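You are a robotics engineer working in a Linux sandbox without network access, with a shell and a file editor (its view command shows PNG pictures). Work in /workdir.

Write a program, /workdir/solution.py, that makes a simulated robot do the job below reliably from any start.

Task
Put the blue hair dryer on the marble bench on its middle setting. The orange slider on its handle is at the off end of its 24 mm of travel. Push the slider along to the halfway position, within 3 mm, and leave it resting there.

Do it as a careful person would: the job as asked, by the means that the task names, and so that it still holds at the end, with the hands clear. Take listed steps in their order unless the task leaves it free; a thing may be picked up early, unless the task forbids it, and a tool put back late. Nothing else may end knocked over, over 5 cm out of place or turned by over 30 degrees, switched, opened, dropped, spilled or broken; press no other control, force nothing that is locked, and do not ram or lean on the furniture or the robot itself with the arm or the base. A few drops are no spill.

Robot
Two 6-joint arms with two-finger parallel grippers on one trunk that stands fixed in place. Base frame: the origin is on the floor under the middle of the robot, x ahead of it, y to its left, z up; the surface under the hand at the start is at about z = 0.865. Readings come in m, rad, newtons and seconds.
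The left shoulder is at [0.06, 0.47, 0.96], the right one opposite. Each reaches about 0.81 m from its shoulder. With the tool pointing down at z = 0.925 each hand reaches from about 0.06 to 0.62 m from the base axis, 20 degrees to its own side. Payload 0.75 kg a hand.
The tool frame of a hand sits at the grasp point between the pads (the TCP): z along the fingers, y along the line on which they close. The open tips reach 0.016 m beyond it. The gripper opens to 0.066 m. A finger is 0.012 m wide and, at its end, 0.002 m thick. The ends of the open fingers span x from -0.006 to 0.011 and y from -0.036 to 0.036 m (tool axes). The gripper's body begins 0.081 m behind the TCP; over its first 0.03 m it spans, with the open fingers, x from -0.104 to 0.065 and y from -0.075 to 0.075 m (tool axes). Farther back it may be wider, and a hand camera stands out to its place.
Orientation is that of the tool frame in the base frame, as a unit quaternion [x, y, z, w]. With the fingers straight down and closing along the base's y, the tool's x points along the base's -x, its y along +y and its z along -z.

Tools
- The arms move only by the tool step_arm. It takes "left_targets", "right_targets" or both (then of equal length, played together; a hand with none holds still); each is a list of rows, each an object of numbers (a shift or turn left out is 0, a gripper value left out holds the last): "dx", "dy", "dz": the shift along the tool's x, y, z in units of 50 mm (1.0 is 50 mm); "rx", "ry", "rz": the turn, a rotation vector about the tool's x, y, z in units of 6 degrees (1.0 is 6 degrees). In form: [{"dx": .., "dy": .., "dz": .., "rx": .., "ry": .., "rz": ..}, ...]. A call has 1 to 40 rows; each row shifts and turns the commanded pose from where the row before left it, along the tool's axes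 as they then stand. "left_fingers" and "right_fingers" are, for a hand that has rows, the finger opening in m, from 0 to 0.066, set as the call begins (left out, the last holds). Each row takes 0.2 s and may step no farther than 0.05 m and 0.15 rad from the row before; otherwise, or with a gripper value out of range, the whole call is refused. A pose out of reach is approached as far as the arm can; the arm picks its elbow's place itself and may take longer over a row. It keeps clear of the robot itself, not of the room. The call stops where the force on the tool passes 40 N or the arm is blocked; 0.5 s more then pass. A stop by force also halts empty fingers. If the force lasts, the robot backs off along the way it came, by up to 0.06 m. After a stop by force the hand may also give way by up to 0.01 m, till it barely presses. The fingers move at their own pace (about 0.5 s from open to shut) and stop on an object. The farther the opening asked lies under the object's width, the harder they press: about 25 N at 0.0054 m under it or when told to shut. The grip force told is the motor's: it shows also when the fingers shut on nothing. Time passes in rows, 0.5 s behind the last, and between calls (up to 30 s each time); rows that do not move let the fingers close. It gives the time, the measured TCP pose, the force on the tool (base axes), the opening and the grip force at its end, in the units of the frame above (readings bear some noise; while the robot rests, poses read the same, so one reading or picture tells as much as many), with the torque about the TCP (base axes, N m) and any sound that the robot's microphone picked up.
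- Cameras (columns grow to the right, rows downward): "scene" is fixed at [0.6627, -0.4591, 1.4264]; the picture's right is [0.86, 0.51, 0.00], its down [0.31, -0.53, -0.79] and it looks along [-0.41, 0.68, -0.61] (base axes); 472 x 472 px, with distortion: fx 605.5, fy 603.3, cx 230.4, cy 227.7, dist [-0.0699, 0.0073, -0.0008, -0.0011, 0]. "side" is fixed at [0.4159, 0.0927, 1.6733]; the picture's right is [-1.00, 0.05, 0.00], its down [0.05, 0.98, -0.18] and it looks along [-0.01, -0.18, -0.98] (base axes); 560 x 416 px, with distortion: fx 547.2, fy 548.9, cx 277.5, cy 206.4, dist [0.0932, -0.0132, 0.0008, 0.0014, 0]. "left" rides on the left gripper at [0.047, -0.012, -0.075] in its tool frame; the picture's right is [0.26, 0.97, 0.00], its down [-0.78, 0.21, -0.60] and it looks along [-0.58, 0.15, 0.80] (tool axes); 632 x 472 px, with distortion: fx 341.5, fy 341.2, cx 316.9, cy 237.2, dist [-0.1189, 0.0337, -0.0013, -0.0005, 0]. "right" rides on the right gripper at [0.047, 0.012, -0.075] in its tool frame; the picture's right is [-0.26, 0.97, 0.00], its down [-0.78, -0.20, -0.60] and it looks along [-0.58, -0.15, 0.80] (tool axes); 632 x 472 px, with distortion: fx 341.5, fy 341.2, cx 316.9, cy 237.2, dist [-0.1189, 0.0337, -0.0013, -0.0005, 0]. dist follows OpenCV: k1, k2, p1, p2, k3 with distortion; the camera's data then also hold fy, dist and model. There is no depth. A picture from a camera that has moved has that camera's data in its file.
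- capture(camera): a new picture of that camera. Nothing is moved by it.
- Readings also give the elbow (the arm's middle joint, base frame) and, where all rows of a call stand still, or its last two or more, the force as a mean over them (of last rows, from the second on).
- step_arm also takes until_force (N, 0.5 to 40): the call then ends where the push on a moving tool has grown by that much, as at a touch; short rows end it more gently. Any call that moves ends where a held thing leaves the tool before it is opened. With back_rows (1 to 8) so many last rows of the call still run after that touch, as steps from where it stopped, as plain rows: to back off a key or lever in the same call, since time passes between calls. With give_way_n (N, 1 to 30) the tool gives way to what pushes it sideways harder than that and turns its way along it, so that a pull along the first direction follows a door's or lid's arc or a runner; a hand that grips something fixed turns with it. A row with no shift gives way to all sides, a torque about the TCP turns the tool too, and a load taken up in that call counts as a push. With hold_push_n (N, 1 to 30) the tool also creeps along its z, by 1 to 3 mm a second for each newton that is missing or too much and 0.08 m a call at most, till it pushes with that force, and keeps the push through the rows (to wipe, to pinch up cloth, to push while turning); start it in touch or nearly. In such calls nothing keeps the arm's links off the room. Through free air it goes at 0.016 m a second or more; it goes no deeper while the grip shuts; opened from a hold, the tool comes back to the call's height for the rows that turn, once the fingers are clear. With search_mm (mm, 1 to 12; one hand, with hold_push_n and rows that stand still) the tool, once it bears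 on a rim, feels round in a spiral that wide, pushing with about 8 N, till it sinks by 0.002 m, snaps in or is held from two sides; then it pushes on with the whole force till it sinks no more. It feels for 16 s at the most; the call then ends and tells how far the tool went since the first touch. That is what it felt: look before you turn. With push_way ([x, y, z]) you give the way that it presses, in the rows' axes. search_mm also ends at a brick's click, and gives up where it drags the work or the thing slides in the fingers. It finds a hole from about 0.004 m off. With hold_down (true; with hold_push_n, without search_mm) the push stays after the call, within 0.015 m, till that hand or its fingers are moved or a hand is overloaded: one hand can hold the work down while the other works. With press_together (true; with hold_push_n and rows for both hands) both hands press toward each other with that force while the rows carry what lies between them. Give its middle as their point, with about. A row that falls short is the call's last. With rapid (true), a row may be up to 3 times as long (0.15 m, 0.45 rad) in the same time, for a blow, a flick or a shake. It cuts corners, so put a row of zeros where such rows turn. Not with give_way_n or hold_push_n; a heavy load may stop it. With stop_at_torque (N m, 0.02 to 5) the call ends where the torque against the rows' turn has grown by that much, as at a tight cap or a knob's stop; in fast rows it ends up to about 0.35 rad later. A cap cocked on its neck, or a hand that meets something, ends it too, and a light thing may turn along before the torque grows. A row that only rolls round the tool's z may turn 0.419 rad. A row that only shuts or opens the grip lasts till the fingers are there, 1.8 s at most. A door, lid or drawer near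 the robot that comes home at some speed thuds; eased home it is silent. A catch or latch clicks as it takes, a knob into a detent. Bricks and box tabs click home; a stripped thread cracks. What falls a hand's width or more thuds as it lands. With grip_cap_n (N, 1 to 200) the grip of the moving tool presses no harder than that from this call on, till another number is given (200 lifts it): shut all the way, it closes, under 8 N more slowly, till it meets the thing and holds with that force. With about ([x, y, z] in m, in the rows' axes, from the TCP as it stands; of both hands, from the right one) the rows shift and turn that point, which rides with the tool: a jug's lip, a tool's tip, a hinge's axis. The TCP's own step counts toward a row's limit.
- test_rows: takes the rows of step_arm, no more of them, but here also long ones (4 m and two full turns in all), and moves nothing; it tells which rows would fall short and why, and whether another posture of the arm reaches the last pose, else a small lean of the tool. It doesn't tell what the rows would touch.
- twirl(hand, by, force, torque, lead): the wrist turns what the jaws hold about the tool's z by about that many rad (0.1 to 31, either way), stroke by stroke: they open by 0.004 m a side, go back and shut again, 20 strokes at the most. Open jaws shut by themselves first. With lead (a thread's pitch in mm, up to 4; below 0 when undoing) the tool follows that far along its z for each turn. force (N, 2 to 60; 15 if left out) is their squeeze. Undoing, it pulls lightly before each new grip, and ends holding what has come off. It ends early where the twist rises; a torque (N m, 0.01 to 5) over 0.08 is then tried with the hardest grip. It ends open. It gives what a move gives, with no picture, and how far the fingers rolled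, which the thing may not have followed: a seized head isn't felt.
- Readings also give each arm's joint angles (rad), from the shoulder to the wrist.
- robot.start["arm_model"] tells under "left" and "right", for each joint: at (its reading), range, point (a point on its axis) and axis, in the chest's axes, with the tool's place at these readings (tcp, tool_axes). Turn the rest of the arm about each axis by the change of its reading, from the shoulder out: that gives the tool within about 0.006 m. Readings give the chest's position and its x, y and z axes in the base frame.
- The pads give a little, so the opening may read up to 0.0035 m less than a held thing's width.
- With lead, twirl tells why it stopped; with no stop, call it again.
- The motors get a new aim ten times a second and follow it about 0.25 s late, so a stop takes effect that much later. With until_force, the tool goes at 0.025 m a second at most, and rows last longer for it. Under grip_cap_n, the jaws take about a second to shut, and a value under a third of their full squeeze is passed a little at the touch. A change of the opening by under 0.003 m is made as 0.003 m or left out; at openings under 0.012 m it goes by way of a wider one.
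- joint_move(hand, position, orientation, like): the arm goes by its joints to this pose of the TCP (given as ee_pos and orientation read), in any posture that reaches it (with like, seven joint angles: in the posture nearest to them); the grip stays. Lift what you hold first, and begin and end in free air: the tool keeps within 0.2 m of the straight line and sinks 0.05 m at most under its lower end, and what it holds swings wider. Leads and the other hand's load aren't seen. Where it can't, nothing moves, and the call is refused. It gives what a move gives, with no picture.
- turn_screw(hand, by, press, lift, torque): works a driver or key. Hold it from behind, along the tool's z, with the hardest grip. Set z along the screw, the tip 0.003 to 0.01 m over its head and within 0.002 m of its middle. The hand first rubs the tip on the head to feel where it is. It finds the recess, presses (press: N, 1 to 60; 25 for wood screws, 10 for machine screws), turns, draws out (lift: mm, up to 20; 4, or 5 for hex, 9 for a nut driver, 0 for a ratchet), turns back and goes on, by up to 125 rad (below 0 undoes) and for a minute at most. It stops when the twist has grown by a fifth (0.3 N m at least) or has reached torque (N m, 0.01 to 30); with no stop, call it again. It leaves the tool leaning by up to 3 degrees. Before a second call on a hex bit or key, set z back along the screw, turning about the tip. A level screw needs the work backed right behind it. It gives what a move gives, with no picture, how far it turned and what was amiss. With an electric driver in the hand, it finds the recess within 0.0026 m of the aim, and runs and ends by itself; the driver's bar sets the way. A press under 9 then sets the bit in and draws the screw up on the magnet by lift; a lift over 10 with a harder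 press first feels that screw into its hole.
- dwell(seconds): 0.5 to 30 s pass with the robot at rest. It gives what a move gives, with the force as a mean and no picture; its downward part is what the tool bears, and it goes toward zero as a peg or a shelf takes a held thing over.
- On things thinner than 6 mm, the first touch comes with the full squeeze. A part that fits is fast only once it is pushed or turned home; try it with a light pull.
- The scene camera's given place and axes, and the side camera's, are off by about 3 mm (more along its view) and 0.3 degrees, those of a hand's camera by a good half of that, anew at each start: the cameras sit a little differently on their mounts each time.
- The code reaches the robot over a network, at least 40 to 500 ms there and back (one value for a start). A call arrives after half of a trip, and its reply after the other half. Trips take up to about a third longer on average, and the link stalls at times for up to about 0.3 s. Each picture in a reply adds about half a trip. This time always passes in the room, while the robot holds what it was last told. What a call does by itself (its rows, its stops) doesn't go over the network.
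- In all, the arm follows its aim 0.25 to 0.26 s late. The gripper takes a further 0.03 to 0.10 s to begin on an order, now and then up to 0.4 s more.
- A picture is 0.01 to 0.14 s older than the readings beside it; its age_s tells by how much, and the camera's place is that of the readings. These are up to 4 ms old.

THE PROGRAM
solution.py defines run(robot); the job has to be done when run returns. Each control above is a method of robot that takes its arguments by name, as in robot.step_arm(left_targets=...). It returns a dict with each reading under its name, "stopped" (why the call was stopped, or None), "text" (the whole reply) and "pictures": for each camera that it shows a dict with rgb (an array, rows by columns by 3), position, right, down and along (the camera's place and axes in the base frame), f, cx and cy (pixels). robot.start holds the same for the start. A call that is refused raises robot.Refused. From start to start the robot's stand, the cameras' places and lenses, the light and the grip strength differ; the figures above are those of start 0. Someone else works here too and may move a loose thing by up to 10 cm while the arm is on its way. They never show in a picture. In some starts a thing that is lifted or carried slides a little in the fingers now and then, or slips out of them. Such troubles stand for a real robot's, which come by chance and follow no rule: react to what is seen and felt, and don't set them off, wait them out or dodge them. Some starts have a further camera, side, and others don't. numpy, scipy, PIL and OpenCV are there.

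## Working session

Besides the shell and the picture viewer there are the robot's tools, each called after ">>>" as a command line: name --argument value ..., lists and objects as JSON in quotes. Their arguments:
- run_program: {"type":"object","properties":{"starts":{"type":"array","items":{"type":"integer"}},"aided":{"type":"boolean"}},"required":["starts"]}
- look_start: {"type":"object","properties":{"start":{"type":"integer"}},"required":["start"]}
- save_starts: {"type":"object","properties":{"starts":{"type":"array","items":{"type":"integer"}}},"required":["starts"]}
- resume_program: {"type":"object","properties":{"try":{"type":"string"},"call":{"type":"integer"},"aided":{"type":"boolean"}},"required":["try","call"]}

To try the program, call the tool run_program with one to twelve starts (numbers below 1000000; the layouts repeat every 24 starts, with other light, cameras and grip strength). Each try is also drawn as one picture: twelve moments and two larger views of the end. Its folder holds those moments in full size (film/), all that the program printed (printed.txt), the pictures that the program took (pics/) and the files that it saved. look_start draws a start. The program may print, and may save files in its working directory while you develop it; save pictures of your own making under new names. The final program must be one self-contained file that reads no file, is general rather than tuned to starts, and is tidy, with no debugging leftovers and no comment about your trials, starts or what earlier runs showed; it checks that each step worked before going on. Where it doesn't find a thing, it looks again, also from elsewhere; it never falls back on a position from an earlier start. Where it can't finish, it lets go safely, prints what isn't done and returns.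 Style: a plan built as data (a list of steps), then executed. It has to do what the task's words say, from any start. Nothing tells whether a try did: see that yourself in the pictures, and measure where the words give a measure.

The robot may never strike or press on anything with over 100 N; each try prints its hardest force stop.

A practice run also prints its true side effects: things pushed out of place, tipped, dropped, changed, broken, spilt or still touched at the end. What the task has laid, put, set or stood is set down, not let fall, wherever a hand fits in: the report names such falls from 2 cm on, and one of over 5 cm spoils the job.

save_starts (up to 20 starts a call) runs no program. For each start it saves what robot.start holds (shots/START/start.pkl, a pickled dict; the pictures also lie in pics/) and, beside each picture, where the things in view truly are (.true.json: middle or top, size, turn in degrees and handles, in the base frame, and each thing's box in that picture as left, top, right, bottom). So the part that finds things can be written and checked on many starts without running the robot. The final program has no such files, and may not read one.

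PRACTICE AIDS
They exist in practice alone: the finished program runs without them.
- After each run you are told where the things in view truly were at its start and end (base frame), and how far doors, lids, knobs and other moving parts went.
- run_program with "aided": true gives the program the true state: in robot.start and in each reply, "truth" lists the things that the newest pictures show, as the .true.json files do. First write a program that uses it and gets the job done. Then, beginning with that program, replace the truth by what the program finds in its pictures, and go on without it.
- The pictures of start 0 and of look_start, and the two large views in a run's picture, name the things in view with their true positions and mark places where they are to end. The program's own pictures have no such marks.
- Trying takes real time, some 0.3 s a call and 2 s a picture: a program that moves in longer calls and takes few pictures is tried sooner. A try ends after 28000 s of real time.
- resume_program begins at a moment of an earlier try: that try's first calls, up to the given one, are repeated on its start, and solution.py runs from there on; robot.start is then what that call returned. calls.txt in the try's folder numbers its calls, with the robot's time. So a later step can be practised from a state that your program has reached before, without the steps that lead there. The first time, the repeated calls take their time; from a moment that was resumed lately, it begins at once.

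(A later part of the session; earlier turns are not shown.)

>>> run_program --starts '[200,201,202,203,204,205,206,207,208,209,210,211]' --aided false

```text
start 200: the program ran to its end; ended at 42 s after 35 calls; force stops 0; side effects: none; picture: runs/017_start200/film.png
truly, at the start (base frame, m): hair dryer switch middle [0.573, -0.025, 0.926], slid to 0.0 (shut 0.0, open 0.024); hair dryer cool button middle [0.624, -0.025, 0.924], slid to -0.0 (shut 0.0, open 0.003); hot towel cabinet switch middle [0.678, 0.075, 0.93], turned to -0.0 degrees (shut 0.0, open 18.0); white flannel middle [0.606, 0.297, 0.868], its own corners [[0.528, 0.381, 0.868], [0.523, 0.224, 0.869], [0.68, 0.216, 0.87], [0.685, 0.373, 0.869]], 100% lying open; hair straightener switch middle [0.589, -0.337, 0.903], turned to -0.0 degrees (shut 0.0, open 18.0); hot towel cabinet door middle [0.69, 0.239, 0.974], turned to 0.0 degrees (shut 0.0, open 105.0); hair dryer middle [0.623, -0.06, 0.907], turned -90.0 degrees; hair straightener middle [0.59, -0.445, 0.882], turned -90.0 degrees
truly, at the end (base frame, m): hair dryer switch middle [0.585, -0.025, 0.926], slid to 0.012 (shut 0.0, open 0.024); hair dryer cool button middle [0.624, -0.025, 0.924], slid to -0.0 (shut 0.0, open 0.003); hair dryer middle [0.623, -0.06, 0.907], turned -90.0 degrees; hair straightener switch middle [0.589, -0.337, 0.903], turned to -0.0 degrees (shut 0.0, open 18.0); hot towel cabinet switch middle [0.678, 0.075, 0.93], turned to -0.0 degrees (shut 0.0, open 18.0); white flannel middle [0.606, 0.297, 0.868], its own corners [[0.528, 0.381, 0.868], [0.523, 0.224, 0.869], [0.68, 0.216, 0.87], [0.685, 0.373, 0.869]], 100% lying open; hair straightener middle [0.59, -0.445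, 0.882], turned -90.0 degrees; hot towel cabinet door middle [0.69, 0.239, 0.974], turned to 0.0 degrees (shut 0.0, open 105.0); heated roller set switch middle [0.769, -0.262, 0.909], turned to -0.0 degrees (shut 0.0, open 18.0)
truly, parts that move: hair dryer switch slides from 0 (shut) to 24 (open) mm: 0 at the start, 0 to 12 on the way, 12 at the end; hair dryer cool button slides from 0 (shut) to 3 (open) mm: -0 at the start, -0 to -0 on the way, -0 at the end; hot towel cabinet switch turns from 0 (shut) to 18 (open) degrees: -0 at the start, -0 to -0 on the way, -0 at the end; hair straightener switch turns from 0 (shut) to 18 (open) degrees: -0 at the start, -0 to -0 on the way, -0 at the end; hot towel cabinet door turns from 0 (shut) to 105 (open) degrees: 0 at the start, 0 to 0 on the way, 0 at the end; heated roller set switch turns from 0 (shut) to 18 (open) degrees: -0 at the start, -0 to -0 on the way, -0 at the end; heated roller set lid turns from 0 (shut) to 98 (open) degrees: -0 at the start, -0 to -0 on the way, -0 at the end
The slider rests at 11.9 mm of its 24 mm: the middle setting.

start 201: the program ran to its end; ended at 41 s after 35 calls; force stops 0; side effects: none; picture: runs/017_start201/film.png
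truly, at the start (base frame, m): hair dryer switch middle [0.523, -0.025, 0.926], slid to 0.0 (shut 0.0, open 0.024); hair dryer cool button middle [0.574, -0.025, 0.924], slid to -0.0 (shut 0.0, open 0.003); hair straightener switch middle [0.539, -0.337, 0.903], turned to -0.0 degrees (shut 0.0, open 18.0); hair dryer middle [0.573, -0.06, 0.907], turned -90.0 degrees; hair straightener middle [0.54, -0.445, 0.882], turned -90.0 degrees; hot towel cabinet switch middle [0.628, 0.075, 0.93], turned to -0.0 degrees (shut 0.0, open 18.0); hot towel cabinet door middle [0.64, 0.239, 0.974], turned to 0.0 degrees (shut 0.0, open 105.0); white flannel middle [0.556, 0.297, 0.868], its own corners [[0.478, 0.381, 0.868], [0.473, 0.224, 0.869], [0.63, 0.216, 0.87], [0.635, 0.373, 0.869]], 100% lying open; hair straightener jaw middle [0.54, -0.495, 0.905], turned to -0.0 degrees (shut 0.0, open 10.0); heated roller set switch middle [0.719, -0.262, 0.909], turned to -0.0 degrees (shut 0.0, open 18.0); wax disc middle [0.655, -0.4, 0.886], turned -90.0 degrees
truly, at the end (base frame, m): hair dryer switch middle [0.533, -0.026, 0.926], slid to 0.0119 (shut 0.0, open 0.024); hair dryer cool button middle [0.572, -0.026, 0.924], slid to -0.0 (shut 0.0, open 0.003); hair dryer middle [0.571, -0.061, 0.907], turned -90.0 degrees; hot towel cabinet switch middle [0.628, 0.075, 0.93], turned to -0.0 degrees (shut 0.0, open 18.0); white flannel middle [0.556, 0.297, 0.868], its own corners [[0.478, 0.381, 0.868], [0.473, 0.224, 0.869], [0.63, 0.216, 0.87], [0.635, 0.373, 0.869]], 100% lying open; hot towel cabinet door middle [0.64, 0.239, 0.974], turned to 0.0 degrees (shut 0.0, open 105.0); heated roller middle [0.772, -0.096, 0.939], turned -90.0 degrees; hair dryer cord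 middle [0.758, -0.019, 0.888]; heated roller set lid middle [0.799, -0.18, 0.983], turned to -0.0 degrees (shut 0.0, open 98.0)
truly, parts that move: hair dryer switch slides from 0 (shut) to 24 (open) mm: 0 at the start, 0 to 11.9 on the way, 11.9 at the end; hair dryer cool button slides from 0 (shut) to 3 (open) mm: -0 at the start, -0 to -0 on the way, -0 at the end; hair straightener switch turns from 0 (shut) to 18 (open) degrees: -0 at the start, -0 to -0 on the way, -0 at the end; hot towel cabinet switch turns from 0 (shut) to 18 (open) degrees: -0 at the start, -0 to -0 on the way, -0 at the end; hot towel cabinet door turns from 0 (shut) to 105 (open) degrees: 0 at the start, 0 to 0 on the way, 0 at the end; hair straightener jaw turns from 0 (shut) to 10 (open) degrees: -0 at the start, -0 to -0 on the way, -0 at the end; heated roller set switch turns from 0 (shut) to 18 (open) degrees: -0 at the start, -0 to -0 on the way, -0 at the end; heated roller set lid turns from 0 (shut) to 98 (open) degrees: -0 at the start, -0 to -0 on the way, -0 at the end
The slider rests at 11.8 mm of its 24 mm: the middle setting.

start 202: the program ran to its end; ended at 41 s after 35 calls; force stops 0; side effects: none; picture: runs/017_start202/film.png
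truly, at the start (base frame, m): hair dryer switch middle [0.523, 0.025, 0.926], slid to 0.0 (shut 0.0, open 0.024); hair dryer cool button middle [0.574, 0.025, 0.924], slid to -0.0 (shut 0.0, open 0.003); hot towel cabinet switch middle [0.628, 0.125, 0.93], turned to -0.0 degrees (shut 0.0, open 18.0); hot towel cabinet door middle [0.64, 0.289, 0.974], turned to 0.0 degrees (shut 0.0, open 105.0); white flannel middle [0.556, 0.347, 0.868], its own corners [[0.478, 0.431, 0.868], [0.473, 0.274, 0.869], [0.63, 0.267, 0.87], [0.635, 0.423, 0.869]], 100% lying open; hair dryer middle [0.573, -0.01, 0.907], turned -90.0 degrees; hair straightener switch middle [0.539, -0.287, 0.903], turned to -0.0 degrees (shut 0.0, open 18.0); hair straightener middle [0.54, -0.395, 0.882], turned -90.0 degrees
truly, at the end (base frame, m): hair dryer switch middle [0.533, 0.023, 0.926], slid to 0.0119 (shut 0.0, open 0.024); hair dryer cool button middle [0.572, 0.023, 0.924], slid to -0.0 (shut 0.0, open 0.003); hot towel cabinet switch middle [0.628, 0.125, 0.93], turned to -0.0 degrees (shut 0.0, open 18.0); hair dryer middle [0.572, -0.011, 0.907], turned -89.0 degrees; hot towel cabinet door middle [0.64, 0.289, 0.974], turned to 0.0 degrees (shut 0.0, open 105.0); hair straightener switch middle [0.539, -0.287, 0.903], turned to -0.0 degrees (shut 0.0, open 18.0); white flannel middle [0.556, 0.347, 0.868], its own corners [[0.478, 0.431, 0.868], [0.473, 0.274, 0.869], [0.63, 0.267, 0.87], [0.635, 0.423, 0.869]], 100% lying open; hair straightener middle [0.54, -0.395, 0.882], turned -90.0 degrees; hair straightener jaw middle [0.54, -0.445, 0.905], turned to -0.0 degrees (shut 0.0, open 10.0); hot towel cabinet middle [0.761, 0.26, 0.97], turned -90.0 degrees; hair dryer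 cord middle [0.757, 0.03, 0.888]; heated roller middle [0.772, -0.046, 0.939], turned -90.0 degrees; hair tools drawer middle [0.42, -0.45, 0.712], slid to 0.0 (shut 0.0, open 0.368); wax disc middle [0.655, -0.35, 0.886], turned -90.0 degrees; heated roller middle [0.772, -0.088, 0.939], turned -10.0 degrees; wax disc middle [0.655, -0.35, 0.872], turned -90.0 degrees
truly, parts that move: hair dryer switch slides from 0 (shut) to 24 (open) mm: 0 at the start, 0 to 11.9 on the way, 11.9 at the end; hair dryer cool button slides from 0 (shut) to 3 (open) mm: -0 at the start, -0 to -0 on the way, -0 at the end; hot towel cabinet switch turns from 0 (shut) to 18 (open) degrees: -0 at the start, -0 to -0 on the way, -0 at the end; hot towel cabinet door turns from 0 (shut) to 105 (open) degrees: 0 at the start, 0 to 0 on the way, 0 at the end; hair straightener switch turns from 0 (shut) to 18 (open) degrees: -0 at the start, -0 to -0 on the way, -0 at the end; hair straightener jaw turns from 0 (shut) to 10 (open) degrees: -0 at the start, -0 to -0 on the way, -0 at the end; hair tools drawer slides from 0 (shut) to 368 (open) mm: 0 at the start, 0 to 0 on the way, 0 at the end; heated roller set switch turns from 0 (shut) to 18 (open) degrees: -0 at the start, -0 to -0 on the way, -0 at the end
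The slider rests at 11.5 mm of its 24 mm: the middle setting.

start 203: the program ran to its end; ended at 44 s after 37 calls; force stops 0; side effects: none; picture: runs/017_start203/film.png
truly, at the start (base frame, m): hair dryer switch middle [0.573, -0.025, 0.926], slid to 0.0 (shut 0.0, open 0.024); hair straightener switch middle [0.589, -0.337, 0.903], turned to -0.0 degrees (shut 0.0, open 18.0); hair dryer cool button middle [0.624, -0.025, 0.924], slid to -0.0 (shut 0.0, open 0.003); hair dryer middle [0.623, -0.06, 0.907], turned -90.0 degrees; hair straightener middle [0.59, -0.445, 0.882], turned -90.0 degrees; hot towel cabinet switch middle [0.678, 0.075, 0.93], turned to -0.0 degrees (shut 0.0, open 18.0)
truly, at the end (base frame, m): hair dryer switch middle [0.584, -0.024, 0.926], slid to 0.0119 (shut 0.0, open 0.024); hair dryer cool button middle [0.623, -0.025, 0.924], slid to -0.0 (shut 0.0, open 0.003); hair dryer middle [0.622, -0.06, 0.907], turned -90.0 degrees; hair straightener switch middle [0.589, -0.337, 0.903], turned to -0.0 degrees (shut 0.0, open 18.0); hot towel cabinet switch middle [0.678, 0.075, 0.93], turned to -0.0 degrees (shut 0.0, open 18.0); white flannel middle [0.606, 0.297, 0.868], its own corners [[0.528, 0.381, 0.868], [0.523, 0.224, 0.869], [0.68, 0.216, 0.87], [0.685, 0.373, 0.869]], 100% lying open; hair straightener middle [0.59, -0.445, 0.882], turned -90.0 degrees; hot towel cabinet door middle [0.69, 0.239, 0.974], turned to 0.0 degrees (shut 0.0, open 105.0)
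truly, parts that move: hair dryer switch slides from 0 (shut) to 24 (open) mm: 0 at the start, 0 to 11.9 on the way, 11.9 at the end; hair straightener switch turns from 0 (shut) to 18 (open) degrees: -0 at the start, -0 to -0 on the way, -0 at the end; hair dryer cool button slides from 0 (shut) to 3 (open) mm: -0 at the start, -0 to -0 on the way, -0 at the end; hot towel cabinet switch turns from 0 (shut) to 18 (open) degrees: -0 at the start, -0 to -0 on the way, -0 at the end; hot towel cabinet door turns from 0 (shut) to 105 (open) degrees: 0 at the start, 0 to 0 on the way, 0 at the end; heated roller set switch turns from 0 (shut) to 18 (open) degrees: -0 at the start, -0 to -0 on the way, -0 at the end; heated roller set lid turns from 0 (shut) to 98 (open) degrees: -0 at the start, -0 to -0 on the way, -0 at the end
The slider rests at 11.7 mm of its 24 mm: the middle setting.

start 204: the program ran to its end; ended at 41 s after 35 calls; force stops 0; side effects: none; picture: runs/017_start204/film.png
truly, at the start (base frame, m): hair dryer switch middle [0.523, -0.025, 0.926], slid to 0.0 (shut 0.0, open 0.024); hair dryer cool button middle [0.574, -0.025, 0.924], slid to -0.0 (shut 0.0, open 0.003); hot towel cabinet switch middle [0.628, 0.075, 0.93], turned to -0.0 degrees (shut 0.0, open 18.0); hair straightener switch middle [0.539, -0.337, 0.903], turned to -0.0 degrees (shut 0.0, open 18.0); white flannel middle [0.556, 0.297, 0.868], its own corners [[0.478, 0.381, 0.868], [0.473, 0.224, 0.869], [0.63, 0.216, 0.87], [0.635, 0.373, 0.869]], 100% lying open; hot towel cabinet door middle [0.64, 0.239, 0.974], turned to 0.0 degrees (shut 0.0, open 105.0); hair dryer middle [0.573, -0.06, 0.907], turned -90.0 degrees; hair straightener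 middle [0.54, -0.445, 0.882], turned -90.0 degrees; hair straightener jaw middle [0.54, -0.495, 0.905], turned to -0.0 degrees (shut 0.0, open 10.0); heated roller set switch middle [0.719, -0.262, 0.909], turned to -0.0 degrees (shut 0.0, open 18.0); hot towel cabinet middle [0.761, 0.21, 0.97], turned -90.0 degrees; wax disc middle [0.655, -0.4, 0.886], turned -90.0 degrees
truly, at the end (base frame, m): hair dryer switch middle [0.533, -0.022, 0.926], slid to 0.012 (shut 0.0, open 0.024); hair dryer cool button middle [0.572, -0.023, 0.924], slid to -0.0 (shut 0.0, open 0.003); hair dryer middle [0.571, -0.058, 0.907], turned -91.0 degrees; hot towel cabinet switch middle [0.628, 0.075, 0.93], turned to -0.0 degrees (shut 0.0, open 18.0); hair straightener switch middle [0.539, -0.337, 0.903], turned to -0.0 degrees (shut 0.0, open 18.0); white flannel middle [0.556, 0.297, 0.868], its own corners [[0.478, 0.381, 0.868], [0.473, 0.224, 0.869], [0.63, 0.216, 0.87], [0.635, 0.373, 0.869]], 100% lying open; hot towel cabinet door middle [0.64, 0.239, 0.974], turned to 0.0 degrees (shut 0.0, open 105.0); hair straightener middle [0.54, -0.445, 0.882], turned -90.0 degrees; heated roller set switch middle [0.719, -0.262, 0.909], turned to -0.0 degrees (shut 0.0, open 18.0); heated roller middle [0.772, -0.096, 0.939], turned -90.0 degrees; heated roller middle [0.772, -0.138, 0.939], turned -10.0 degrees; heated roller middle [0.772, -0.18, 0.939], turned 70.0 degrees; hair dryer cord middle [0.758, -0.018, 0.888]; heated roller set lid middle [0.799, -0.18, 0.983], turned to -0.0 degrees (shut 0.0, open 98.0); wax disc middle [0.655, -0.4, 0.886], turned -90.0 degrees; heated roller set middle [0.785, -0.18, 0.921], turned -90.0 degrees
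truly, parts that move: hair dryer switch slides from 0 (shut) to 24 (open) mm: 0 at the start, 0 to 12 on the way, 12 at the end; hair dryer cool button slides from 0 (shut) to 3 (open) mm: -0 at the start, -0 to -0 on the way, -0 at the end; hot towel cabinet switch turns from 0 (shut) to 18 (open) degrees: -0 at the start, -0 to -0 on the way, -0 at the end; hair straightener switch turns from 0 (shut) to 18 (open) degrees: -0 at the start, -0 to -0 on the way, -0 at the end; hot towel cabinet door turns from 0 (shut) to 105 (open) degrees: 0 at the start, 0 to 0 on the way, 0 at the end; hair straightener jaw turns from 0 (shut) to 10 (open) degrees: -0 at the start, -0 to -0 on the way, -0 at the end; heated roller set switch turns from 0 (shut) to 18 (open) degrees: -0 at the start, -0 to -0 on the way, -0 at the end; heated roller set lid turns from 0 (shut) to 98 (open) degrees: -0 at the start, -0 to -0 on the way, -0 at the end
The slider rests at 12.2 mm of its 24 mm: the middle setting.

start 205: the program ran to its end; ended at 44 s after 35 calls; force stops 0; side effects: none; picture: runs/017_start205/film.png
truly, at the start (base frame, m): hair dryer switch middle [0.523, 0.025, 0.926], slid to 0.0 (shut 0.0, open 0.024); hair straightener switch middle [0.539, -0.287, 0.903], turned to -0.0 degrees (shut 0.0, open 18.0); hair dryer cool button middle [0.574, 0.025, 0.924], slid to -0.0 (shut 0.0, open 0.003); hair straightener middle [0.54, -0.395, 0.882], turned -90.0 degrees; hair dryer middle [0.573, -0.01, 0.907], turned -90.0 degrees; hot towel cabinet switch middle [0.628, 0.125, 0.93], turned to -0.0 degrees (shut 0.0, open 18.0); hair straightener jaw middle [0.54, -0.445, 0.905], turned to -0.0 degrees (shut 0.0, open 10.0); wax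 disc middle [0.655, -0.35, 0.886], turned -90.0 degrees; white flannel middle [0.556, 0.347, 0.868], its own corners [[0.478, 0.431, 0.868], [0.473, 0.274, 0.869], [0.63, 0.266, 0.87], [0.635, 0.423, 0.869]], 100% lying open; hot towel cabinet door middle [0.64, 0.289, 0.974], turned to 0.0 degrees (shut 0.0, open 105.0); wax disc middle [0.655, -0.35, 0.872], turned -90.0 degrees; heated roller set switch middle [0.719, -0.212, 0.909], turned to -0.0 degrees (shut 0.0, open 18.0); wax disc middle [0.655, -0.397, 0.872], turned -90.0 degrees
truly, at the end (base frame, m): hair dryer switch middle [0.533, 0.026, 0.926], slid to 0.012 (shut 0.0, open 0.024); hair dryer cool button middle [0.572, 0.026, 0.924], slid to -0.0 (shut 0.0, open 0.003); hot towel cabinet switch middle [0.628, 0.125, 0.93], turned to -0.0 degrees (shut 0.0, open 18.0); hair dryer middle [0.571, -0.009, 0.907], turned -90.0 degrees; hair straightener switch middle [0.539, -0.287, 0.903], turned to -0.0 degrees (shut 0.0, open 18.0); hot towel cabinet door middle [0.64, 0.289, 0.974], turned to 0.0 degrees (shut 0.0, open 105.0); hair straightener middle [0.54, -0.395, 0.882], turned -90.0 degrees; hair straightener jaw middle [0.54, -0.445, 0.905], turned to -0.0 degrees (shut 0.0, open 10.0); white flannel middle [0.556, 0.347, 0.868], its own corners [[0.478, 0.431, 0.868], [0.473, 0.274, 0.869], [0.63, 0.266, 0.87], [0.635, 0.423, 0.869]], 100% lying open; hot towel cabinet middle [0.761, 0.26, 0.97], turned -90.0 degrees; hair dryer cord middle [0.758, 0.031, 0.888]; heated roller middle [0.772, -0.046, 0.939], turned -90.0 degrees; hair tools drawer middle [0.419, -0.45, 0.712], slid to 0.0 (shut 0.0, open 0.368); wax disc middle [0.655, -0.35, 0.886], turned -90.0 degrees; wax disc middle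 [0.655, -0.35, 0.872], turned -90.0 degrees; heated roller middle [0.772, -0.088, 0.939], turned -10.0 degrees
truly, parts that move: hair dryer switch slides from 0 (shut) to 24 (open) mm: 0 at the start, 0 to 12 on the way, 12 at the end; hair straightener switch turns from 0 (shut) to 18 (open) degrees: -0 at the start, -0 to -0 on the way, -0 at the end; hair dryer cool button slides from 0 (shut) to 3 (open) mm: -0 at the start, -0 to -0 on the way, -0 at the end; hot towel cabinet switch turns from 0 (shut) to 18 (open) degrees: -0 at the start, -0 to -0 on the way, -0 at the end; hair straightener jaw turns from 0 (shut) to 10 (open) degrees: -0 at the start, -0 to -0 on the way, -0 at the end; hot towel cabinet door turns from 0 (shut) to 105 (open) degrees: 0 at the start, 0 to 0 on the way, 0 at the end; heated roller set switch turns from 0 (shut) to 18 (open) degrees: -0 at the start, -0 to -0 on the way, -0 at the end; heated roller set lid turns from 0 (shut) to 98 (open) degrees: -0 at the start, -0 to -0 on the way, -0 at the end
The slider rests at 11.9 mm of its 24 mm: the middle setting.

start 206: the program ran to its end; ended at 46 s after 35 calls; force stops 0; side effects: none; picture: runs/017_start206/film.png
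truly, at the start (base frame, m): hair dryer switch middle [0.573, -0.025, 0.926], slid to 0.0 (shut 0.0, open 0.024); hair dryer cool button middle [0.624, -0.025, 0.924], slid to -0.0 (shut 0.0, open 0.003); white flannel middle [0.606, 0.297, 0.868], its own corners [[0.528, 0.381, 0.868], [0.523, 0.224, 0.869], [0.68, 0.217, 0.87], [0.685, 0.373, 0.869]], 100% lying open; hair straightener switch middle [0.589, -0.337, 0.903], turned to -0.0 degrees (shut 0.0, open 18.0); hot towel cabinet switch middle [0.678, 0.075, 0.93], turned to -0.0 degrees (shut 0.0, open 18.0); hot towel cabinet door middle [0.69, 0.239, 0.974], turned to 0.0 degrees (shut 0.0, open 105.0); hair dryer middle [0.623, -0.06, 0.907], turned -90.0 degrees; hair straightener middle [0.59, -0.445, 0.882], turned -90.0 degrees
truly, at the end (base frame, m): hair dryer switch middle [0.585, -0.024, 0.926], slid to 0.012 (shut 0.0, open 0.024); hair dryer cool button middle [0.624, -0.024, 0.924], slid to -0.0 (shut 0.0, open 0.003); hair dryer middle [0.623, -0.059, 0.907], turned -91.0 degrees; hair straightener switch middle [0.589, -0.337, 0.903], turned to -0.0 degrees (shut 0.0, open 18.0); hot towel cabinet switch middle [0.678, 0.075, 0.93], turned to -0.0 degrees (shut 0.0, open 18.0); white flannel middle [0.606, 0.297, 0.868], its own corners [[0.528, 0.381, 0.868], [0.523, 0.224, 0.869], [0.68, 0.217, 0.87], [0.685, 0.373, 0.869]], 100% lying open; hair straightener middle [0.59, -0.445, 0.882], turned -90.0 degrees; hot towel cabinet door middle [0.69, 0.239, 0.974], turned to 0.0 degrees (shut 0.0, open 105.0); heated roller set switch middle [0.769, -0.262, 0.909], turned to -0.0 degrees (shut 0.0, open 18.0)
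truly, parts that move: hair dryer switch slides from 0 (shut) to 24 (open) mm: 0 at the start, 0 to 12 on the way, 12 at the end; hair dryer cool button slides from 0 (shut) to 3 (open) mm: -0 at the start, -0 to -0 on the way, -0 at the end; hair straightener switch turns from 0 (shut) to 18 (open) degrees: -0 at the start, -0 to -0 on the way, -0 at the end; hot towel cabinet switch turns from 0 (shut) to 18 (open) degrees: -0 at the start, -0 to -0 on the way, -0 at the end; hot towel cabinet door turns from 0 (shut) to 105 (open) degrees: 0 at the start, 0 to 0 on the way, 0 at the end; heated roller set switch turns from 0 (shut) to 18 (open) degrees: -0 at the start, -0 to -0 on the way, -0 at the end; heated roller set lid turns from 0 (shut) to 98 (open) degrees: -0 at the start, -0 to -0 on the way, -0 at the end
The slider rests at 12.0 mm of its 24 mm: the middle setting.

start 207: the program ran to its end; ended at 49 s after 37 calls; force stops 0; side effects: none; picture: runs/017_start207/film.png
truly, at the start (base frame, m): hair dryer switch middle [0.523, -0.025, 0.926], slid to 0.0 (shut 0.0, open 0.024); hair dryer cool button middle [0.574, -0.025, 0.924], slid to -0.0 (shut 0.0, open 0.003); hair dryer middle [0.573, -0.06, 0.907], turned -90.0 degrees; hot towel cabinet switch middle [0.628, 0.075, 0.93], turned to -0.0 degrees (shut 0.0, open 18.0); hair straightener switch middle [0.539, -0.337, 0.903], turned to -0.0 degrees (shut 0.0, open 18.0); hot towel cabinet door middle [0.64, 0.239, 0.974], turned to 0.0 degrees (shut 0.0, open 105.0); white flannel middle [0.556, 0.297, 0.868], its own corners [[0.478, 0.381, 0.868], [0.473, 0.224, 0.869], [0.63, 0.216, 0.87], [0.635, 0.373, 0.869]], 100% lying open
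truly, at the end (base frame, m): hair dryer switch middle [0.533, -0.026, 0.926], slid to 0.012 (shut 0.0, open 0.024); hair dryer cool button middle [0.572, -0.026, 0.924], slid to -0.0 (shut 0.0, open 0.003); hair dryer middle [0.571, -0.061, 0.907], turned -90.0 degrees; hot towel cabinet switch middle [0.628, 0.075, 0.93], turned to -0.0 degrees (shut 0.0, open 18.0); hair straightener switch middle [0.539, -0.337, 0.903], turned to -0.0 degrees (shut 0.0, open 18.0); white flannel middle [0.556, 0.297, 0.868], its own corners [[0.478, 0.381, 0.868], [0.473, 0.224, 0.869], [0.63, 0.216, 0.87], [0.635, 0.373, 0.869]], 100% lying open; hot towel cabinet door middle [0.64, 0.239, 0.974], turned to 0.0 degrees (shut 0.0, open 105.0); hair straightener middle [0.54, -0.445, 0.882], turned -90.0 degrees; heated roller middle [0.772, -0.096, 0.939], turned -90.0 degrees; heated roller middle [0.772, -0.138, 0.939], turned -10.0 degrees; hair dryer cord middle [0.758, -0.019, 0.888]; heated roller set lid middle [0.799, -0.18, 0.983], turned to -0.0 degrees (shut 0.0, open 98.0)
truly, parts that move: hair dryer switch slides from 0 (shut) to 24 (open) mm: 0 at the start, 0 to 12 on the way, 12 at the end; hair dryer cool button slides from 0 (shut) to 3 (open) mm: -0 at the start, -0 to -0 on the way, -0 at the end; hot towel cabinet switch turns from 0 (shut) to 18 (open) degrees: -0 at the start, -0 to -0 on the way, -0 at the end; hair straightener switch turns from 0 (shut) to 18 (open) degrees: -0 at the start, -0 to -0 on the way, -0 at the end; hot towel cabinet door turns from 0 (shut) to 105 (open) degrees: 0 at the start, 0 to 0 on the way, 0 at the end; heated roller set switch turns from 0 (shut) to 18 (open) degrees: -0 at the start, -0 to -0 on the way, -0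 at the end; heated roller set lid turns from 0 (shut) to 98 (open) degrees: -0 at the start, -0 to -0 on the way, -0 at the end
The slider rests at 11.4 mm of its 24 mm: the middle setting.

start 208: the program ran to its end; ended at 42 s after 37 calls; force stops 0; side effects: none; picture: runs/017_start208/film.png
truly, at the start (base frame, m): hair dryer switch middle [0.523, 0.025, 0.926], slid to 0.0 (shut 0.0, open 0.024); hair dryer cool button middle [0.574, 0.025, 0.924], slid to -0.0 (shut 0.0, open 0.003); hot towel cabinet switch middle [0.628, 0.125, 0.93], turned to -0.0 degrees (shut 0.0, open 18.0); hot towel cabinet door middle [0.64, 0.289, 0.974], turned to 0.0 degrees (shut 0.0, open 105.0); hair straightener switch middle [0.539, -0.287, 0.903], turned to -0.0 degrees (shut 0.0, open 18.0); white flannel middle [0.556, 0.347, 0.868], its own corners [[0.478, 0.431, 0.868], [0.473, 0.274, 0.869], [0.63, 0.266, 0.87], [0.635, 0.423, 0.869]], 100% lying open; hair dryer middle [0.573, -0.01, 0.907], turned -90.0 degrees; hair straightener middle [0.54, -0.395, 0.882], turned -90.0 degrees
truly, at the end (base frame, m): hair dryer switch middle [0.533, 0.024, 0.926], slid to 0.012 (shut 0.0, open 0.024); hair dryer cool button middle [0.573, 0.025, 0.924], slid to -0.0 (shut 0.0, open 0.003); hot towel cabinet switch middle [0.628, 0.125, 0.93], turned to -0.0 degrees (shut 0.0, open 18.0); hair dryer middle [0.572, -0.01, 0.907], turned -89.0 degrees; hair straightener switch middle [0.539, -0.287, 0.903], turned to -0.0 degrees (shut 0.0, open 18.0); hot towel cabinet door middle [0.64, 0.289, 0.974], turned to 0.0 degrees (shut 0.0, open 105.0); hair straightener middle [0.54, -0.395, 0.882], turned -90.0 degrees; hair straightener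 jaw middle [0.54, -0.445, 0.905], turned to -0.0 degrees (shut 0.0, open 10.0); white flannel middle [0.556, 0.347, 0.868], its own corners [[0.478, 0.431, 0.868], [0.473, 0.274, 0.869], [0.63, 0.266, 0.87], [0.635, 0.423, 0.869]], 100% lying open; hot towel cabinet middle [0.761, 0.26, 0.97], turned -90.0 degrees; hair dryer cord middle [0.758, 0.031, 0.888]; hair tools drawer middle [0.419, -0.45, 0.712], slid to 0.0 (shut 0.0, open 0.368); wax disc middle [0.655, -0.35, 0.886], turned -90.0 degrees; wax disc middle [0.655, -0.35, 0.872], turned -90.0 degrees; heated roller middle [0.772, -0.088, 0.939], turned -10.0 degrees
truly, parts that move: hair dryer switch slides from 0 (shut) to 24 (open) mm: 0 at the start, 0 to 12 on the way, 12 at the end; hair dryer cool button slides from 0 (shut) to 3 (open) mm: -0 at the start, -0 to -0 on the way, -0 at the end; hot towel cabinet switch turns from 0 (shut) to 18 (open) degrees: -0 at the start, -0 to -0 on the way, -0 at the end; hot towel cabinet door turns from 0 (shut) to 105 (open) degrees: 0 at the start, 0 to 0 on the way, 0 at the end; hair straightener switch turns from 0 (shut) to 18 (open) degrees: -0 at the start, -0 to -0 on the way, -0 at the end; hair straightener jaw turns from 0 (shut) to 10 (open) degrees: -0 at the start, -0 to -0 on the way, -0 at the end; hair tools drawer slides from 0 (shut) to 368 (open) mm: 0 at the start, 0 to 0 on the way, 0 at the end; heated roller set switch turns from 0 (shut) to 18 (open) degrees: -0 at the start, -0 to -0 on the way, -0 at the end
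The slider rests at 11.7 mm of its 24 mm: the middle setting.

start 209: the program ran to its end; ended at 39 s after 33 calls; force stops 0; side effects: none; picture: runs/017_start209/film.png
truly, at the start (base frame, m): hair dryer switch middle [0.573, -0.025, 0.926], slid to 0.0 (shut 0.0, open 0.024); hair dryer cool button middle [0.624, -0.025, 0.924], slid to -0.0 (shut 0.0, open 0.003); hair straightener switch middle [0.589, -0.337, 0.903], turned to -0.0 degrees (shut 0.0, open 18.0); hair dryer middle [0.623, -0.06, 0.907], turned -90.0 degrees; hair straightener middle [0.59, -0.445, 0.882], turned -90.0 degrees; hot towel cabinet switch middle [0.678, 0.075, 0.93], turned to -0.0 degrees (shut 0.0, open 18.0); white flannel middle [0.606, 0.297, 0.868], its own corners [[0.528, 0.381, 0.868], [0.523, 0.224, 0.869], [0.68, 0.217, 0.87], [0.685, 0.373, 0.869]], 100% lying open; hot towel cabinet door middle [0.69, 0.239, 0.974], turned to 0.0 degrees (shut 0.0, open 105.0)
truly, at the end (base frame, m): hair dryer switch middle [0.584, -0.024, 0.926], slid to 0.0119 (shut 0.0, open 0.024); hair dryer cool button middle [0.624, -0.025, 0.924], slid to -0.0 (shut 0.0, open 0.003); hair dryer middle [0.622, -0.06, 0.907], turned -90.0 degrees; hair straightener switch middle [0.589, -0.337, 0.903], turned to -0.0 degrees (shut 0.0, open 18.0); hot towel cabinet switch middle [0.678, 0.075, 0.93], turned to -0.0 degrees (shut 0.0, open 18.0); white flannel middle [0.606, 0.297, 0.868], its own corners [[0.528, 0.381, 0.868], [0.523, 0.224, 0.869], [0.68, 0.217, 0.87], [0.685, 0.373, 0.869]], 100% lying open; hair straightener middle [0.59, -0.445, 0.882], turned -90.0 degrees; hot towel cabinet door middle [0.69, 0.239, 0.974], turned to 0.0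 degrees (shut 0.0, open 105.0)
truly, parts that move: hair dryer switch slides from 0 (shut) to 24 (open) mm: 0 at the start, 0 to 11.9 on the way, 11.9 at the end; hair dryer cool button slides from 0 (shut) to 3 (open) mm: -0 at the start, -0 to -0 on the way, -0 at the end; hair straightener switch turns from 0 (shut) to 18 (open) degrees: -0 at the start, -0 to -0 on the way, -0 at the end; hot towel cabinet switch turns from 0 (shut) to 18 (open) degrees: -0 at the start, -0 to -0 on the way, -0 at the end; hot towel cabinet door turns from 0 (shut) to 105 (open) degrees: 0 at the start, 0 to 0 on the way, 0 at the end; heated roller set switch turns from 0 (shut) to 18 (open) degrees: -0 at the start, -0 to -0 on the way, -0 at the end; heated roller set lid turns from 0 (shut) to 98 (open) degrees: -0 at the start, -0 to -0 on the way, -0 at the end
The slider rests at 11.8 mm of its 24 mm: the middle setting.

start 210: the program ran to its end; ended at 51 s after 35 calls; force stops 0; side effects: none; picture: runs/017_start210/film.png
truly, at the start (base frame, m): hair dryer switch middle [0.523, -0.025, 0.926], slid to 0.0 (shut 0.0, open 0.024); hair dryer cool button middle [0.574, -0.025, 0.924], slid to -0.0 (shut 0.0, open 0.003); hot towel cabinet switch middle [0.628, 0.075, 0.93], turned to -0.0 degrees (shut 0.0, open 18.0); hair straightener switch middle [0.539, -0.337, 0.903], turned to -0.0 degrees (shut 0.0, open 18.0); hair dryer middle [0.573, -0.06, 0.907], turned -90.0 degrees; white flannel middle [0.556, 0.297, 0.868], its own corners [[0.478, 0.381, 0.868], [0.473, 0.224, 0.869], [0.63, 0.217, 0.87], [0.635, 0.373, 0.869]], 100% lying open; hot towel cabinet door middle [0.64, 0.239, 0.974], turned to 0.0 degrees (shut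 0.0, open 105.0); hair straightener middle [0.54, -0.445, 0.882], turned -90.0 degrees; heated roller set switch middle [0.719, -0.262, 0.909], turned to -0.0 degrees (shut 0.0, open 18.0); hair straightener jaw middle [0.54, -0.495, 0.905], turned to -0.0 degrees (shut 0.0, open 10.0); hot towel cabinet middle [0.761, 0.21, 0.97], turned -90.0 degrees; wax disc middle [0.655, -0.4, 0.886], turned -90.0 degrees
truly, at the end (base frame, m): hair dryer switch middle [0.533, -0.025, 0.926], slid to 0.012 (shut 0.0, open 0.024); hair dryer cool button middle [0.572, -0.025, 0.924], slid to -0.0 (shut 0.0, open 0.003); hair dryer middle [0.571, -0.06, 0.907], turned -90.0 degrees; hair straightener switch middle [0.539, -0.337, 0.903], turned to -0.0 degrees (shut 0.0, open 18.0); hot towel cabinet switch middle [0.628, 0.075, 0.93], turned to -0.0 degrees (shut 0.0, open 18.0); white flannel middle [0.556, 0.297, 0.868], its own corners [[0.478, 0.381, 0.868], [0.473, 0.224, 0.869], [0.63, 0.217, 0.87], [0.635, 0.373, 0.869]], 100% lying open; hair straightener middle [0.54, -0.445, 0.882], turned -90.0 degrees; hot towel cabinet door middle [0.64, 0.239, 0.974], turned to 0.0 degrees (shut 0.0, open 105.0); heated roller set switch middle [0.719, -0.262, 0.909], turned to -0.0 degrees (shut 0.0, open 18.0); heated roller middle [0.772, -0.096, 0.939], turned -90.0 degrees; heated roller middle [0.772, -0.138, 0.939], turned -10.0 degrees; heated roller middle [0.772, -0.18, 0.939], turned 70.0 degrees; hair dryer cord middle [0.758, -0.019, 0.888]; heated roller middle [0.772, -0.222, 0.939], turned 150.0 degrees; heated roller set lid middle [0.799, -0.18, 0.983], turned to -0.0 degrees (shut 0.0, open 98.0); wax disc middle [0.655, -0.4, 0.886], turned -90.0 degrees
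truly, parts that move: hair dryer switch slides from 0 (shut) to 24 (open) mm: 0 at the start, 0 to 12 on the way, 12 at the end; hair dryer cool button slides from 0 (shut) to 3 (open) mm: -0 at the start, -0 to -0 on the way, -0 at the end; hot towel cabinet switch turns from 0 (shut) to 18 (open) degrees: -0 at the start, -0 to -0 on the way, -0 at the end; hair straightener switch turns from 0 (shut) to 18 (open) degrees: -0 at the start, -0 to -0 on the way, -0 at the end; hot towel cabinet door turns from 0 (shut) to 105 (open) degrees: 0 at the start, 0 to 0 on the way, 0 at the end; heated roller set switch turns from 0 (shut) to 18 (open) degrees: -0 at the start, -0 to -0 on the way, -0 at the end; hair straightener jaw turns from 0 (shut) to 10 (open) degrees: -0 at the start, -0 to -0 on the way, -0 at the end; heated roller set lid turns from 0 (shut) to 98 (open) degrees: -0 at the start, -0 to -0 on the way, -0 at the end
The slider rests at 11.6 mm of its 24 mm: the middle setting.

start 211: the program ran to its end; ended at 36 s after 33 calls; force stops 0; side effects: none; picture: runs/017_start211/film.png
truly, at the start (base frame, m): hair dryer switch middle [0.523, 0.025, 0.926], slid to 0.0 (shut 0.0, open 0.024); hot towel cabinet switch middle [0.628, 0.125, 0.93], turned to -0.0 degrees (shut 0.0, open 18.0); hair dryer cool button middle [0.574, 0.025, 0.924], slid to -0.0 (shut 0.0, open 0.003); hot towel cabinet door middle [0.64, 0.289, 0.974], turned to 0.0 degrees (shut 0.0, open 105.0); white flannel middle [0.556, 0.347, 0.868], its own corners [[0.478, 0.431, 0.868], [0.473, 0.274, 0.869], [0.63, 0.267, 0.87], [0.635, 0.423, 0.869]], 100% lying open; hair dryer middle [0.573, -0.01, 0.907], turned -90.0 degrees; hair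 straightener switch middle [0.539, -0.287, 0.903], turned to -0.0 degrees (shut 0.0, open 18.0); hot towel cabinet middle [0.761, 0.26, 0.97], turned -90.0 degrees; hair straightener middle [0.54, -0.395, 0.882], turned -90.0 degrees; hair dryer cord middle [0.758, 0.031, 0.888]
truly, at the end (base frame, m): hair dryer switch middle [0.533, 0.026, 0.926], slid to 0.0119 (shut 0.0, open 0.024); hair dryer cool button middle [0.572, 0.026, 0.924], slid to -0.0 (shut 0.0, open 0.003); hot towel cabinet switch middle [0.628, 0.125, 0.93], turned to -0.0 degrees (shut 0.0, open 18.0); hair dryer middle [0.571, -0.009, 0.907], turned -90.0 degrees; hair straightener switch middle [0.539, -0.287, 0.903], turned to -0.0 degrees (shut 0.0, open 18.0); hot towel cabinet door middle [0.64, 0.289, 0.974], turned to 0.0 degrees (shut 0.0, open 105.0); hair straightener middle [0.54, -0.395, 0.882], turned -90.0 degrees; hair straightener jaw middle [0.54, -0.445, 0.905], turned to -0.0 degrees (shut 0.0, open 10.0); white flannel middle [0.556, 0.347, 0.868], its own corners [[0.478, 0.431, 0.868], [0.473, 0.274, 0.869], [0.63, 0.267, 0.87], [0.635, 0.423, 0.869]], 100% lying open; hot towel cabinet middle [0.761, 0.26, 0.97], turned -90.0 degrees; hair dryer cord middle [0.758, 0.031, 0.888]; heated roller middle [0.772, -0.046, 0.939], turned -90.0 degrees; hair tools drawer middle [0.42, -0.45, 0.712], slid to 0.0 (shut 0.0, open 0.368); wax disc middle [0.655, -0.35, 0.886], turned -90.0 degrees; wax disc middle [0.655, -0.35, 0.872], turned -90.0 degrees; heated roller middle [0.772, -0.088, 0.939], turned -10.0 degrees
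truly, parts that move: hair dryer switch slides from 0 (shut) to 24 (open) mm: 0 at the start, 0 to 11.9 on the way, 11.9 at the end; hot towel cabinet switch turns from 0 (shut) to 18 (open) degrees: -0 at the start, -0 to -0 on the way, -0 at the end; hair dryer cool button slides from 0 (shut) to 3 (open) mm: -0 at the start, -0 to -0 on the way, -0 at the end; hot towel cabinet door turns from 0 (shut) to 105 (open) degrees: 0 at the start, 0 to 0 on the way, 0 at the end; hair straightener switch turns from 0 (shut) to 18 (open) degrees: -0 at the start, -0 to -0 on the way, -0 at the end; hair straightener jaw turns from 0 (shut) to 10 (open) degrees: -0 at the start, -0 to -0 on the way, -0 at the end; heated roller set switch turns from 0 (shut) to 18 (open) degrees: -0 at the start, -0 to -0 on the way, -0 at the end; heated roller set lid turns from 0 (shut) to 98 (open) degrees: -0 at the start, -0 to -0 on the way, -0 at the end
The slider rests at 11.7 mm of its 24 mm: the middle setting.
```

View /workdir/runs/017_start207/film.png

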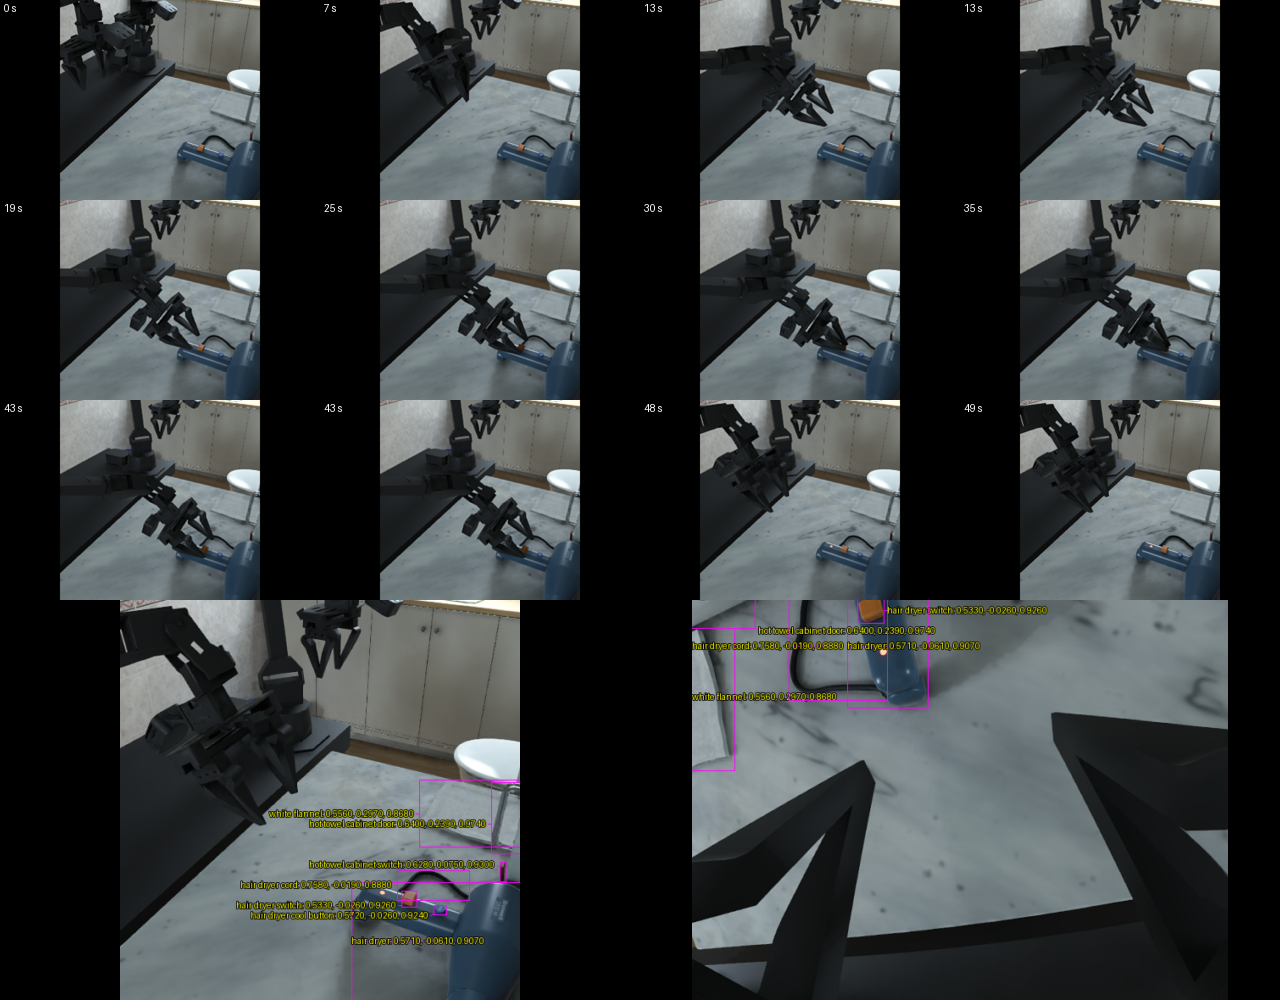

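>>> run_program --starts '[2,6]' --aided true

```text
start 2: the program ran to its end; ended at 44 s after 35 calls; force stops 0; side effects: none; picture: runs/018_start2/film.png
truly, at the start (base frame, m): hair dryer switch middle [0.573, -0.025, 0.926], slid to 0.0 (shut 0.0, open 0.024); hair straightener switch middle [0.589, -0.337, 0.903], turned to -0.0 degrees (shut 0.0, open 18.0); hair dryer cool button middle [0.624, -0.025, 0.924], slid to -0.0 (shut 0.0, open 0.003); hair straightener middle [0.59, -0.445, 0.882], turned -90.0 degrees; hair dryer middle [0.623, -0.06, 0.907], turned -90.0 degrees; hair straightener jaw middle [0.59, -0.495, 0.905], turned to -0.0 degrees (shut 0.0, open 10.0); wax disc middle [0.705, -0.4, 0.886], turned -90.0 degrees; heated roller set switch middle [0.769, -0.262, 0.909], turned to -0.0 degrees (shut 0.0, open 18.0); wax disc middle [0.705, -0.4, 0.872], turned -90.0 degrees; hot towel cabinet switch middle [0.678, 0.075, 0.93], turned to -0.0 degrees (shut 0.0, open 18.0); wax disc middle [0.705, -0.447, 0.872], turned -90.0 degrees; white flannel middle [0.606, 0.297, 0.868], its own corners [[0.528, 0.381, 0.868], [0.523, 0.224, 0.869], [0.68, 0.217, 0.87], [0.685, 0.373, 0.869]], 100% lying open
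truly, at the end (base frame, m): hair dryer switch middle [0.584, -0.024, 0.926], slid to 0.012 (shut 0.0, open 0.024); hair dryer cool button middle [0.623, -0.024, 0.924], slid to -0.0 (shut 0.0, open 0.003); hair dryer middle [0.622, -0.059, 0.907], turned -91.0 degrees; hair straightener switch middle [0.589, -0.337, 0.903], turned to -0.0 degrees (shut 0.0, open 18.0); hot towel cabinet switch middle [0.678, 0.075, 0.93], turned to -0.0 degrees (shut 0.0, open 18.0); white flannel middle [0.606, 0.297, 0.868], its own corners [[0.528, 0.381, 0.868], [0.523, 0.224, 0.869], [0.68, 0.217, 0.87], [0.685, 0.373, 0.869]], 100% lying open; hair straightener middle [0.59, -0.445, 0.882], turned -90.0 degrees; hot towel cabinet door middle [0.69, 0.239, 0.974], turned to 0.0 degrees (shut 0.0, open 105.0); heated roller set switch middle [0.769, -0.262, 0.909], turned to -0.0 degrees (shut 0.0, open 18.0); heated roller middle [0.822, -0.096, 0.939], turned -90.0 degrees
truly, parts that move: hair dryer switch slides from 0 (shut) to 24 (open) mm: 0 at the start, 0 to 12 on the way, 12 at the end; hair straightener switch turns from 0 (shut) to 18 (open) degrees: -0 at the start, -0 to -0 on the way, -0 at the end; hair dryer cool button slides from 0 (shut) to 3 (open) mm: -0 at the start, -0 to -0 on the way, -0 at the end; hair straightener jaw turns from 0 (shut) to 10 (open) degrees: -0 at the start, -0 to -0 on the way, -0 at the end; heated roller set switch turns from 0 (shut) to 18 (open) degrees: -0 at the start, -0 to -0 on the way, -0 at the end; hot towel cabinet switch turns from 0 (shut) to 18 (open) degrees: -0 at the start, -0 to -0 on the way, -0 at the end; hot towel cabinet door turns from 0 (shut) to 105 (open) degrees: 0 at the start, 0 to 0 on the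 way, 0 at the end; heated roller set lid turns from 0 (shut) to 98 (open) degrees: -0 at the start, -0 to -0 on the way, -0 at the end
The slider rests at 11.6 mm of its 24 mm: the middle setting.

start 6: the program ran to its end; ended at 57 s after 45 calls; force stops 0; side effects: none; picture: runs/018_start6/film.png
truly, at the start (base frame, m): hair dryer switch middle [0.523, -0.025, 0.926], slid to 0.0 (shut 0.0, open 0.024); hair dryer cool button middle [0.574, -0.025, 0.924], slid to -0.0 (shut 0.0, open 0.003); hot towel cabinet switch middle [0.628, 0.075, 0.93], turned to -0.0 degrees (shut 0.0, open 18.0); white flannel middle [0.556, 0.297, 0.868], its own corners [[0.478, 0.381, 0.868], [0.473, 0.224, 0.869], [0.63, 0.216, 0.87], [0.635, 0.373, 0.869]], 100% lying open; hot towel cabinet door middle [0.64, 0.239, 0.974], turned to 0.0 degrees (shut 0.0, open 105.0); hair dryer middle [0.573, -0.06, 0.907], turned -90.0 degrees; hair straightener switch middle [0.539, -0.337, 0.903], turned to -0.0 degrees (shut 0.0, open 18.0); hot towel cabinet middle [0.761, 0.21, 0.97], turned -90.0 degrees
truly, at the end (base frame, m): hair dryer switch middle [0.538, -0.021, 0.926], slid to 0.012 (shut 0.0, open 0.024); hair dryer cool button middle [0.577, -0.02, 0.924], slid to -0.0 (shut 0.0, open 0.003); hair dryer middle [0.576, -0.055, 0.907], turned -90.0 degrees; hot towel cabinet switch middle [0.628, 0.075, 0.93], turned to -0.0 degrees (shut 0.0, open 18.0); hair straightener switch middle [0.539, -0.337, 0.903], turned to -0.0 degrees (shut 0.0, open 18.0); white flannel middle [0.556, 0.297, 0.868], its own corners [[0.478, 0.381, 0.868], [0.473, 0.224, 0.869], [0.63, 0.216, 0.87], [0.635, 0.373, 0.869]], 100% lying open; hot towel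 cabinet door middle [0.64, 0.239, 0.974], turned to -0.0 degrees (shut 0.0, open 105.0); hair straightener middle [0.54, -0.445, 0.882], turned -90.0 degrees; heated roller set switch middle [0.719, -0.262, 0.909], turned to -0.0 degrees (shut 0.0, open 18.0); heated roller middle [0.772, -0.096, 0.939], turned -90.0 degrees; heated roller middle [0.772, -0.138, 0.939], turned -10.0 degrees; heated roller middle [0.772, -0.18, 0.939], turned 70.0 degrees; hair dryer cord middle [0.758, -0.018, 0.888]; heated roller middle [0.772, -0.222, 0.939], turned 150.0 degrees; heated roller set lid middle [0.799, -0.18, 0.983], turned to -0.0 degrees (shut 0.0, open 98.0)
truly, parts that move: hair dryer switch slides from 0 (shut) to 24 (open) mm: 0 at the start, 0 to 12 on the way, 12 at the end; hair dryer cool button slides from 0 (shut) to 3 (open) mm: -0 at the start, -0 to -0 on the way, -0 at the end; hot towel cabinet switch turns from 0 (shut) to 18 (open) degrees: -0 at the start, -0 to -0 on the way, -0 at the end; hot towel cabinet door turns from 0 (shut) to 105 (open) degrees: 0 at the start, 0 to 0 on the way, -0 at the end; hair straightener switch turns from 0 (shut) to 18 (open) degrees: -0 at the start, -0 to -0 on the way, -0 at the end; heated roller set switch turns from 0 (shut) to 18 (open) degrees: -0 at the start, -0 to -0 on the way, -0 at the end; heated roller set lid turns from 0 (shut) to 98 (open) degrees: -0 at the start, -0 to -0 on the way, -0 at the end
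The slider rests at 11.8 mm of its 24 mm: the middle setting.
```

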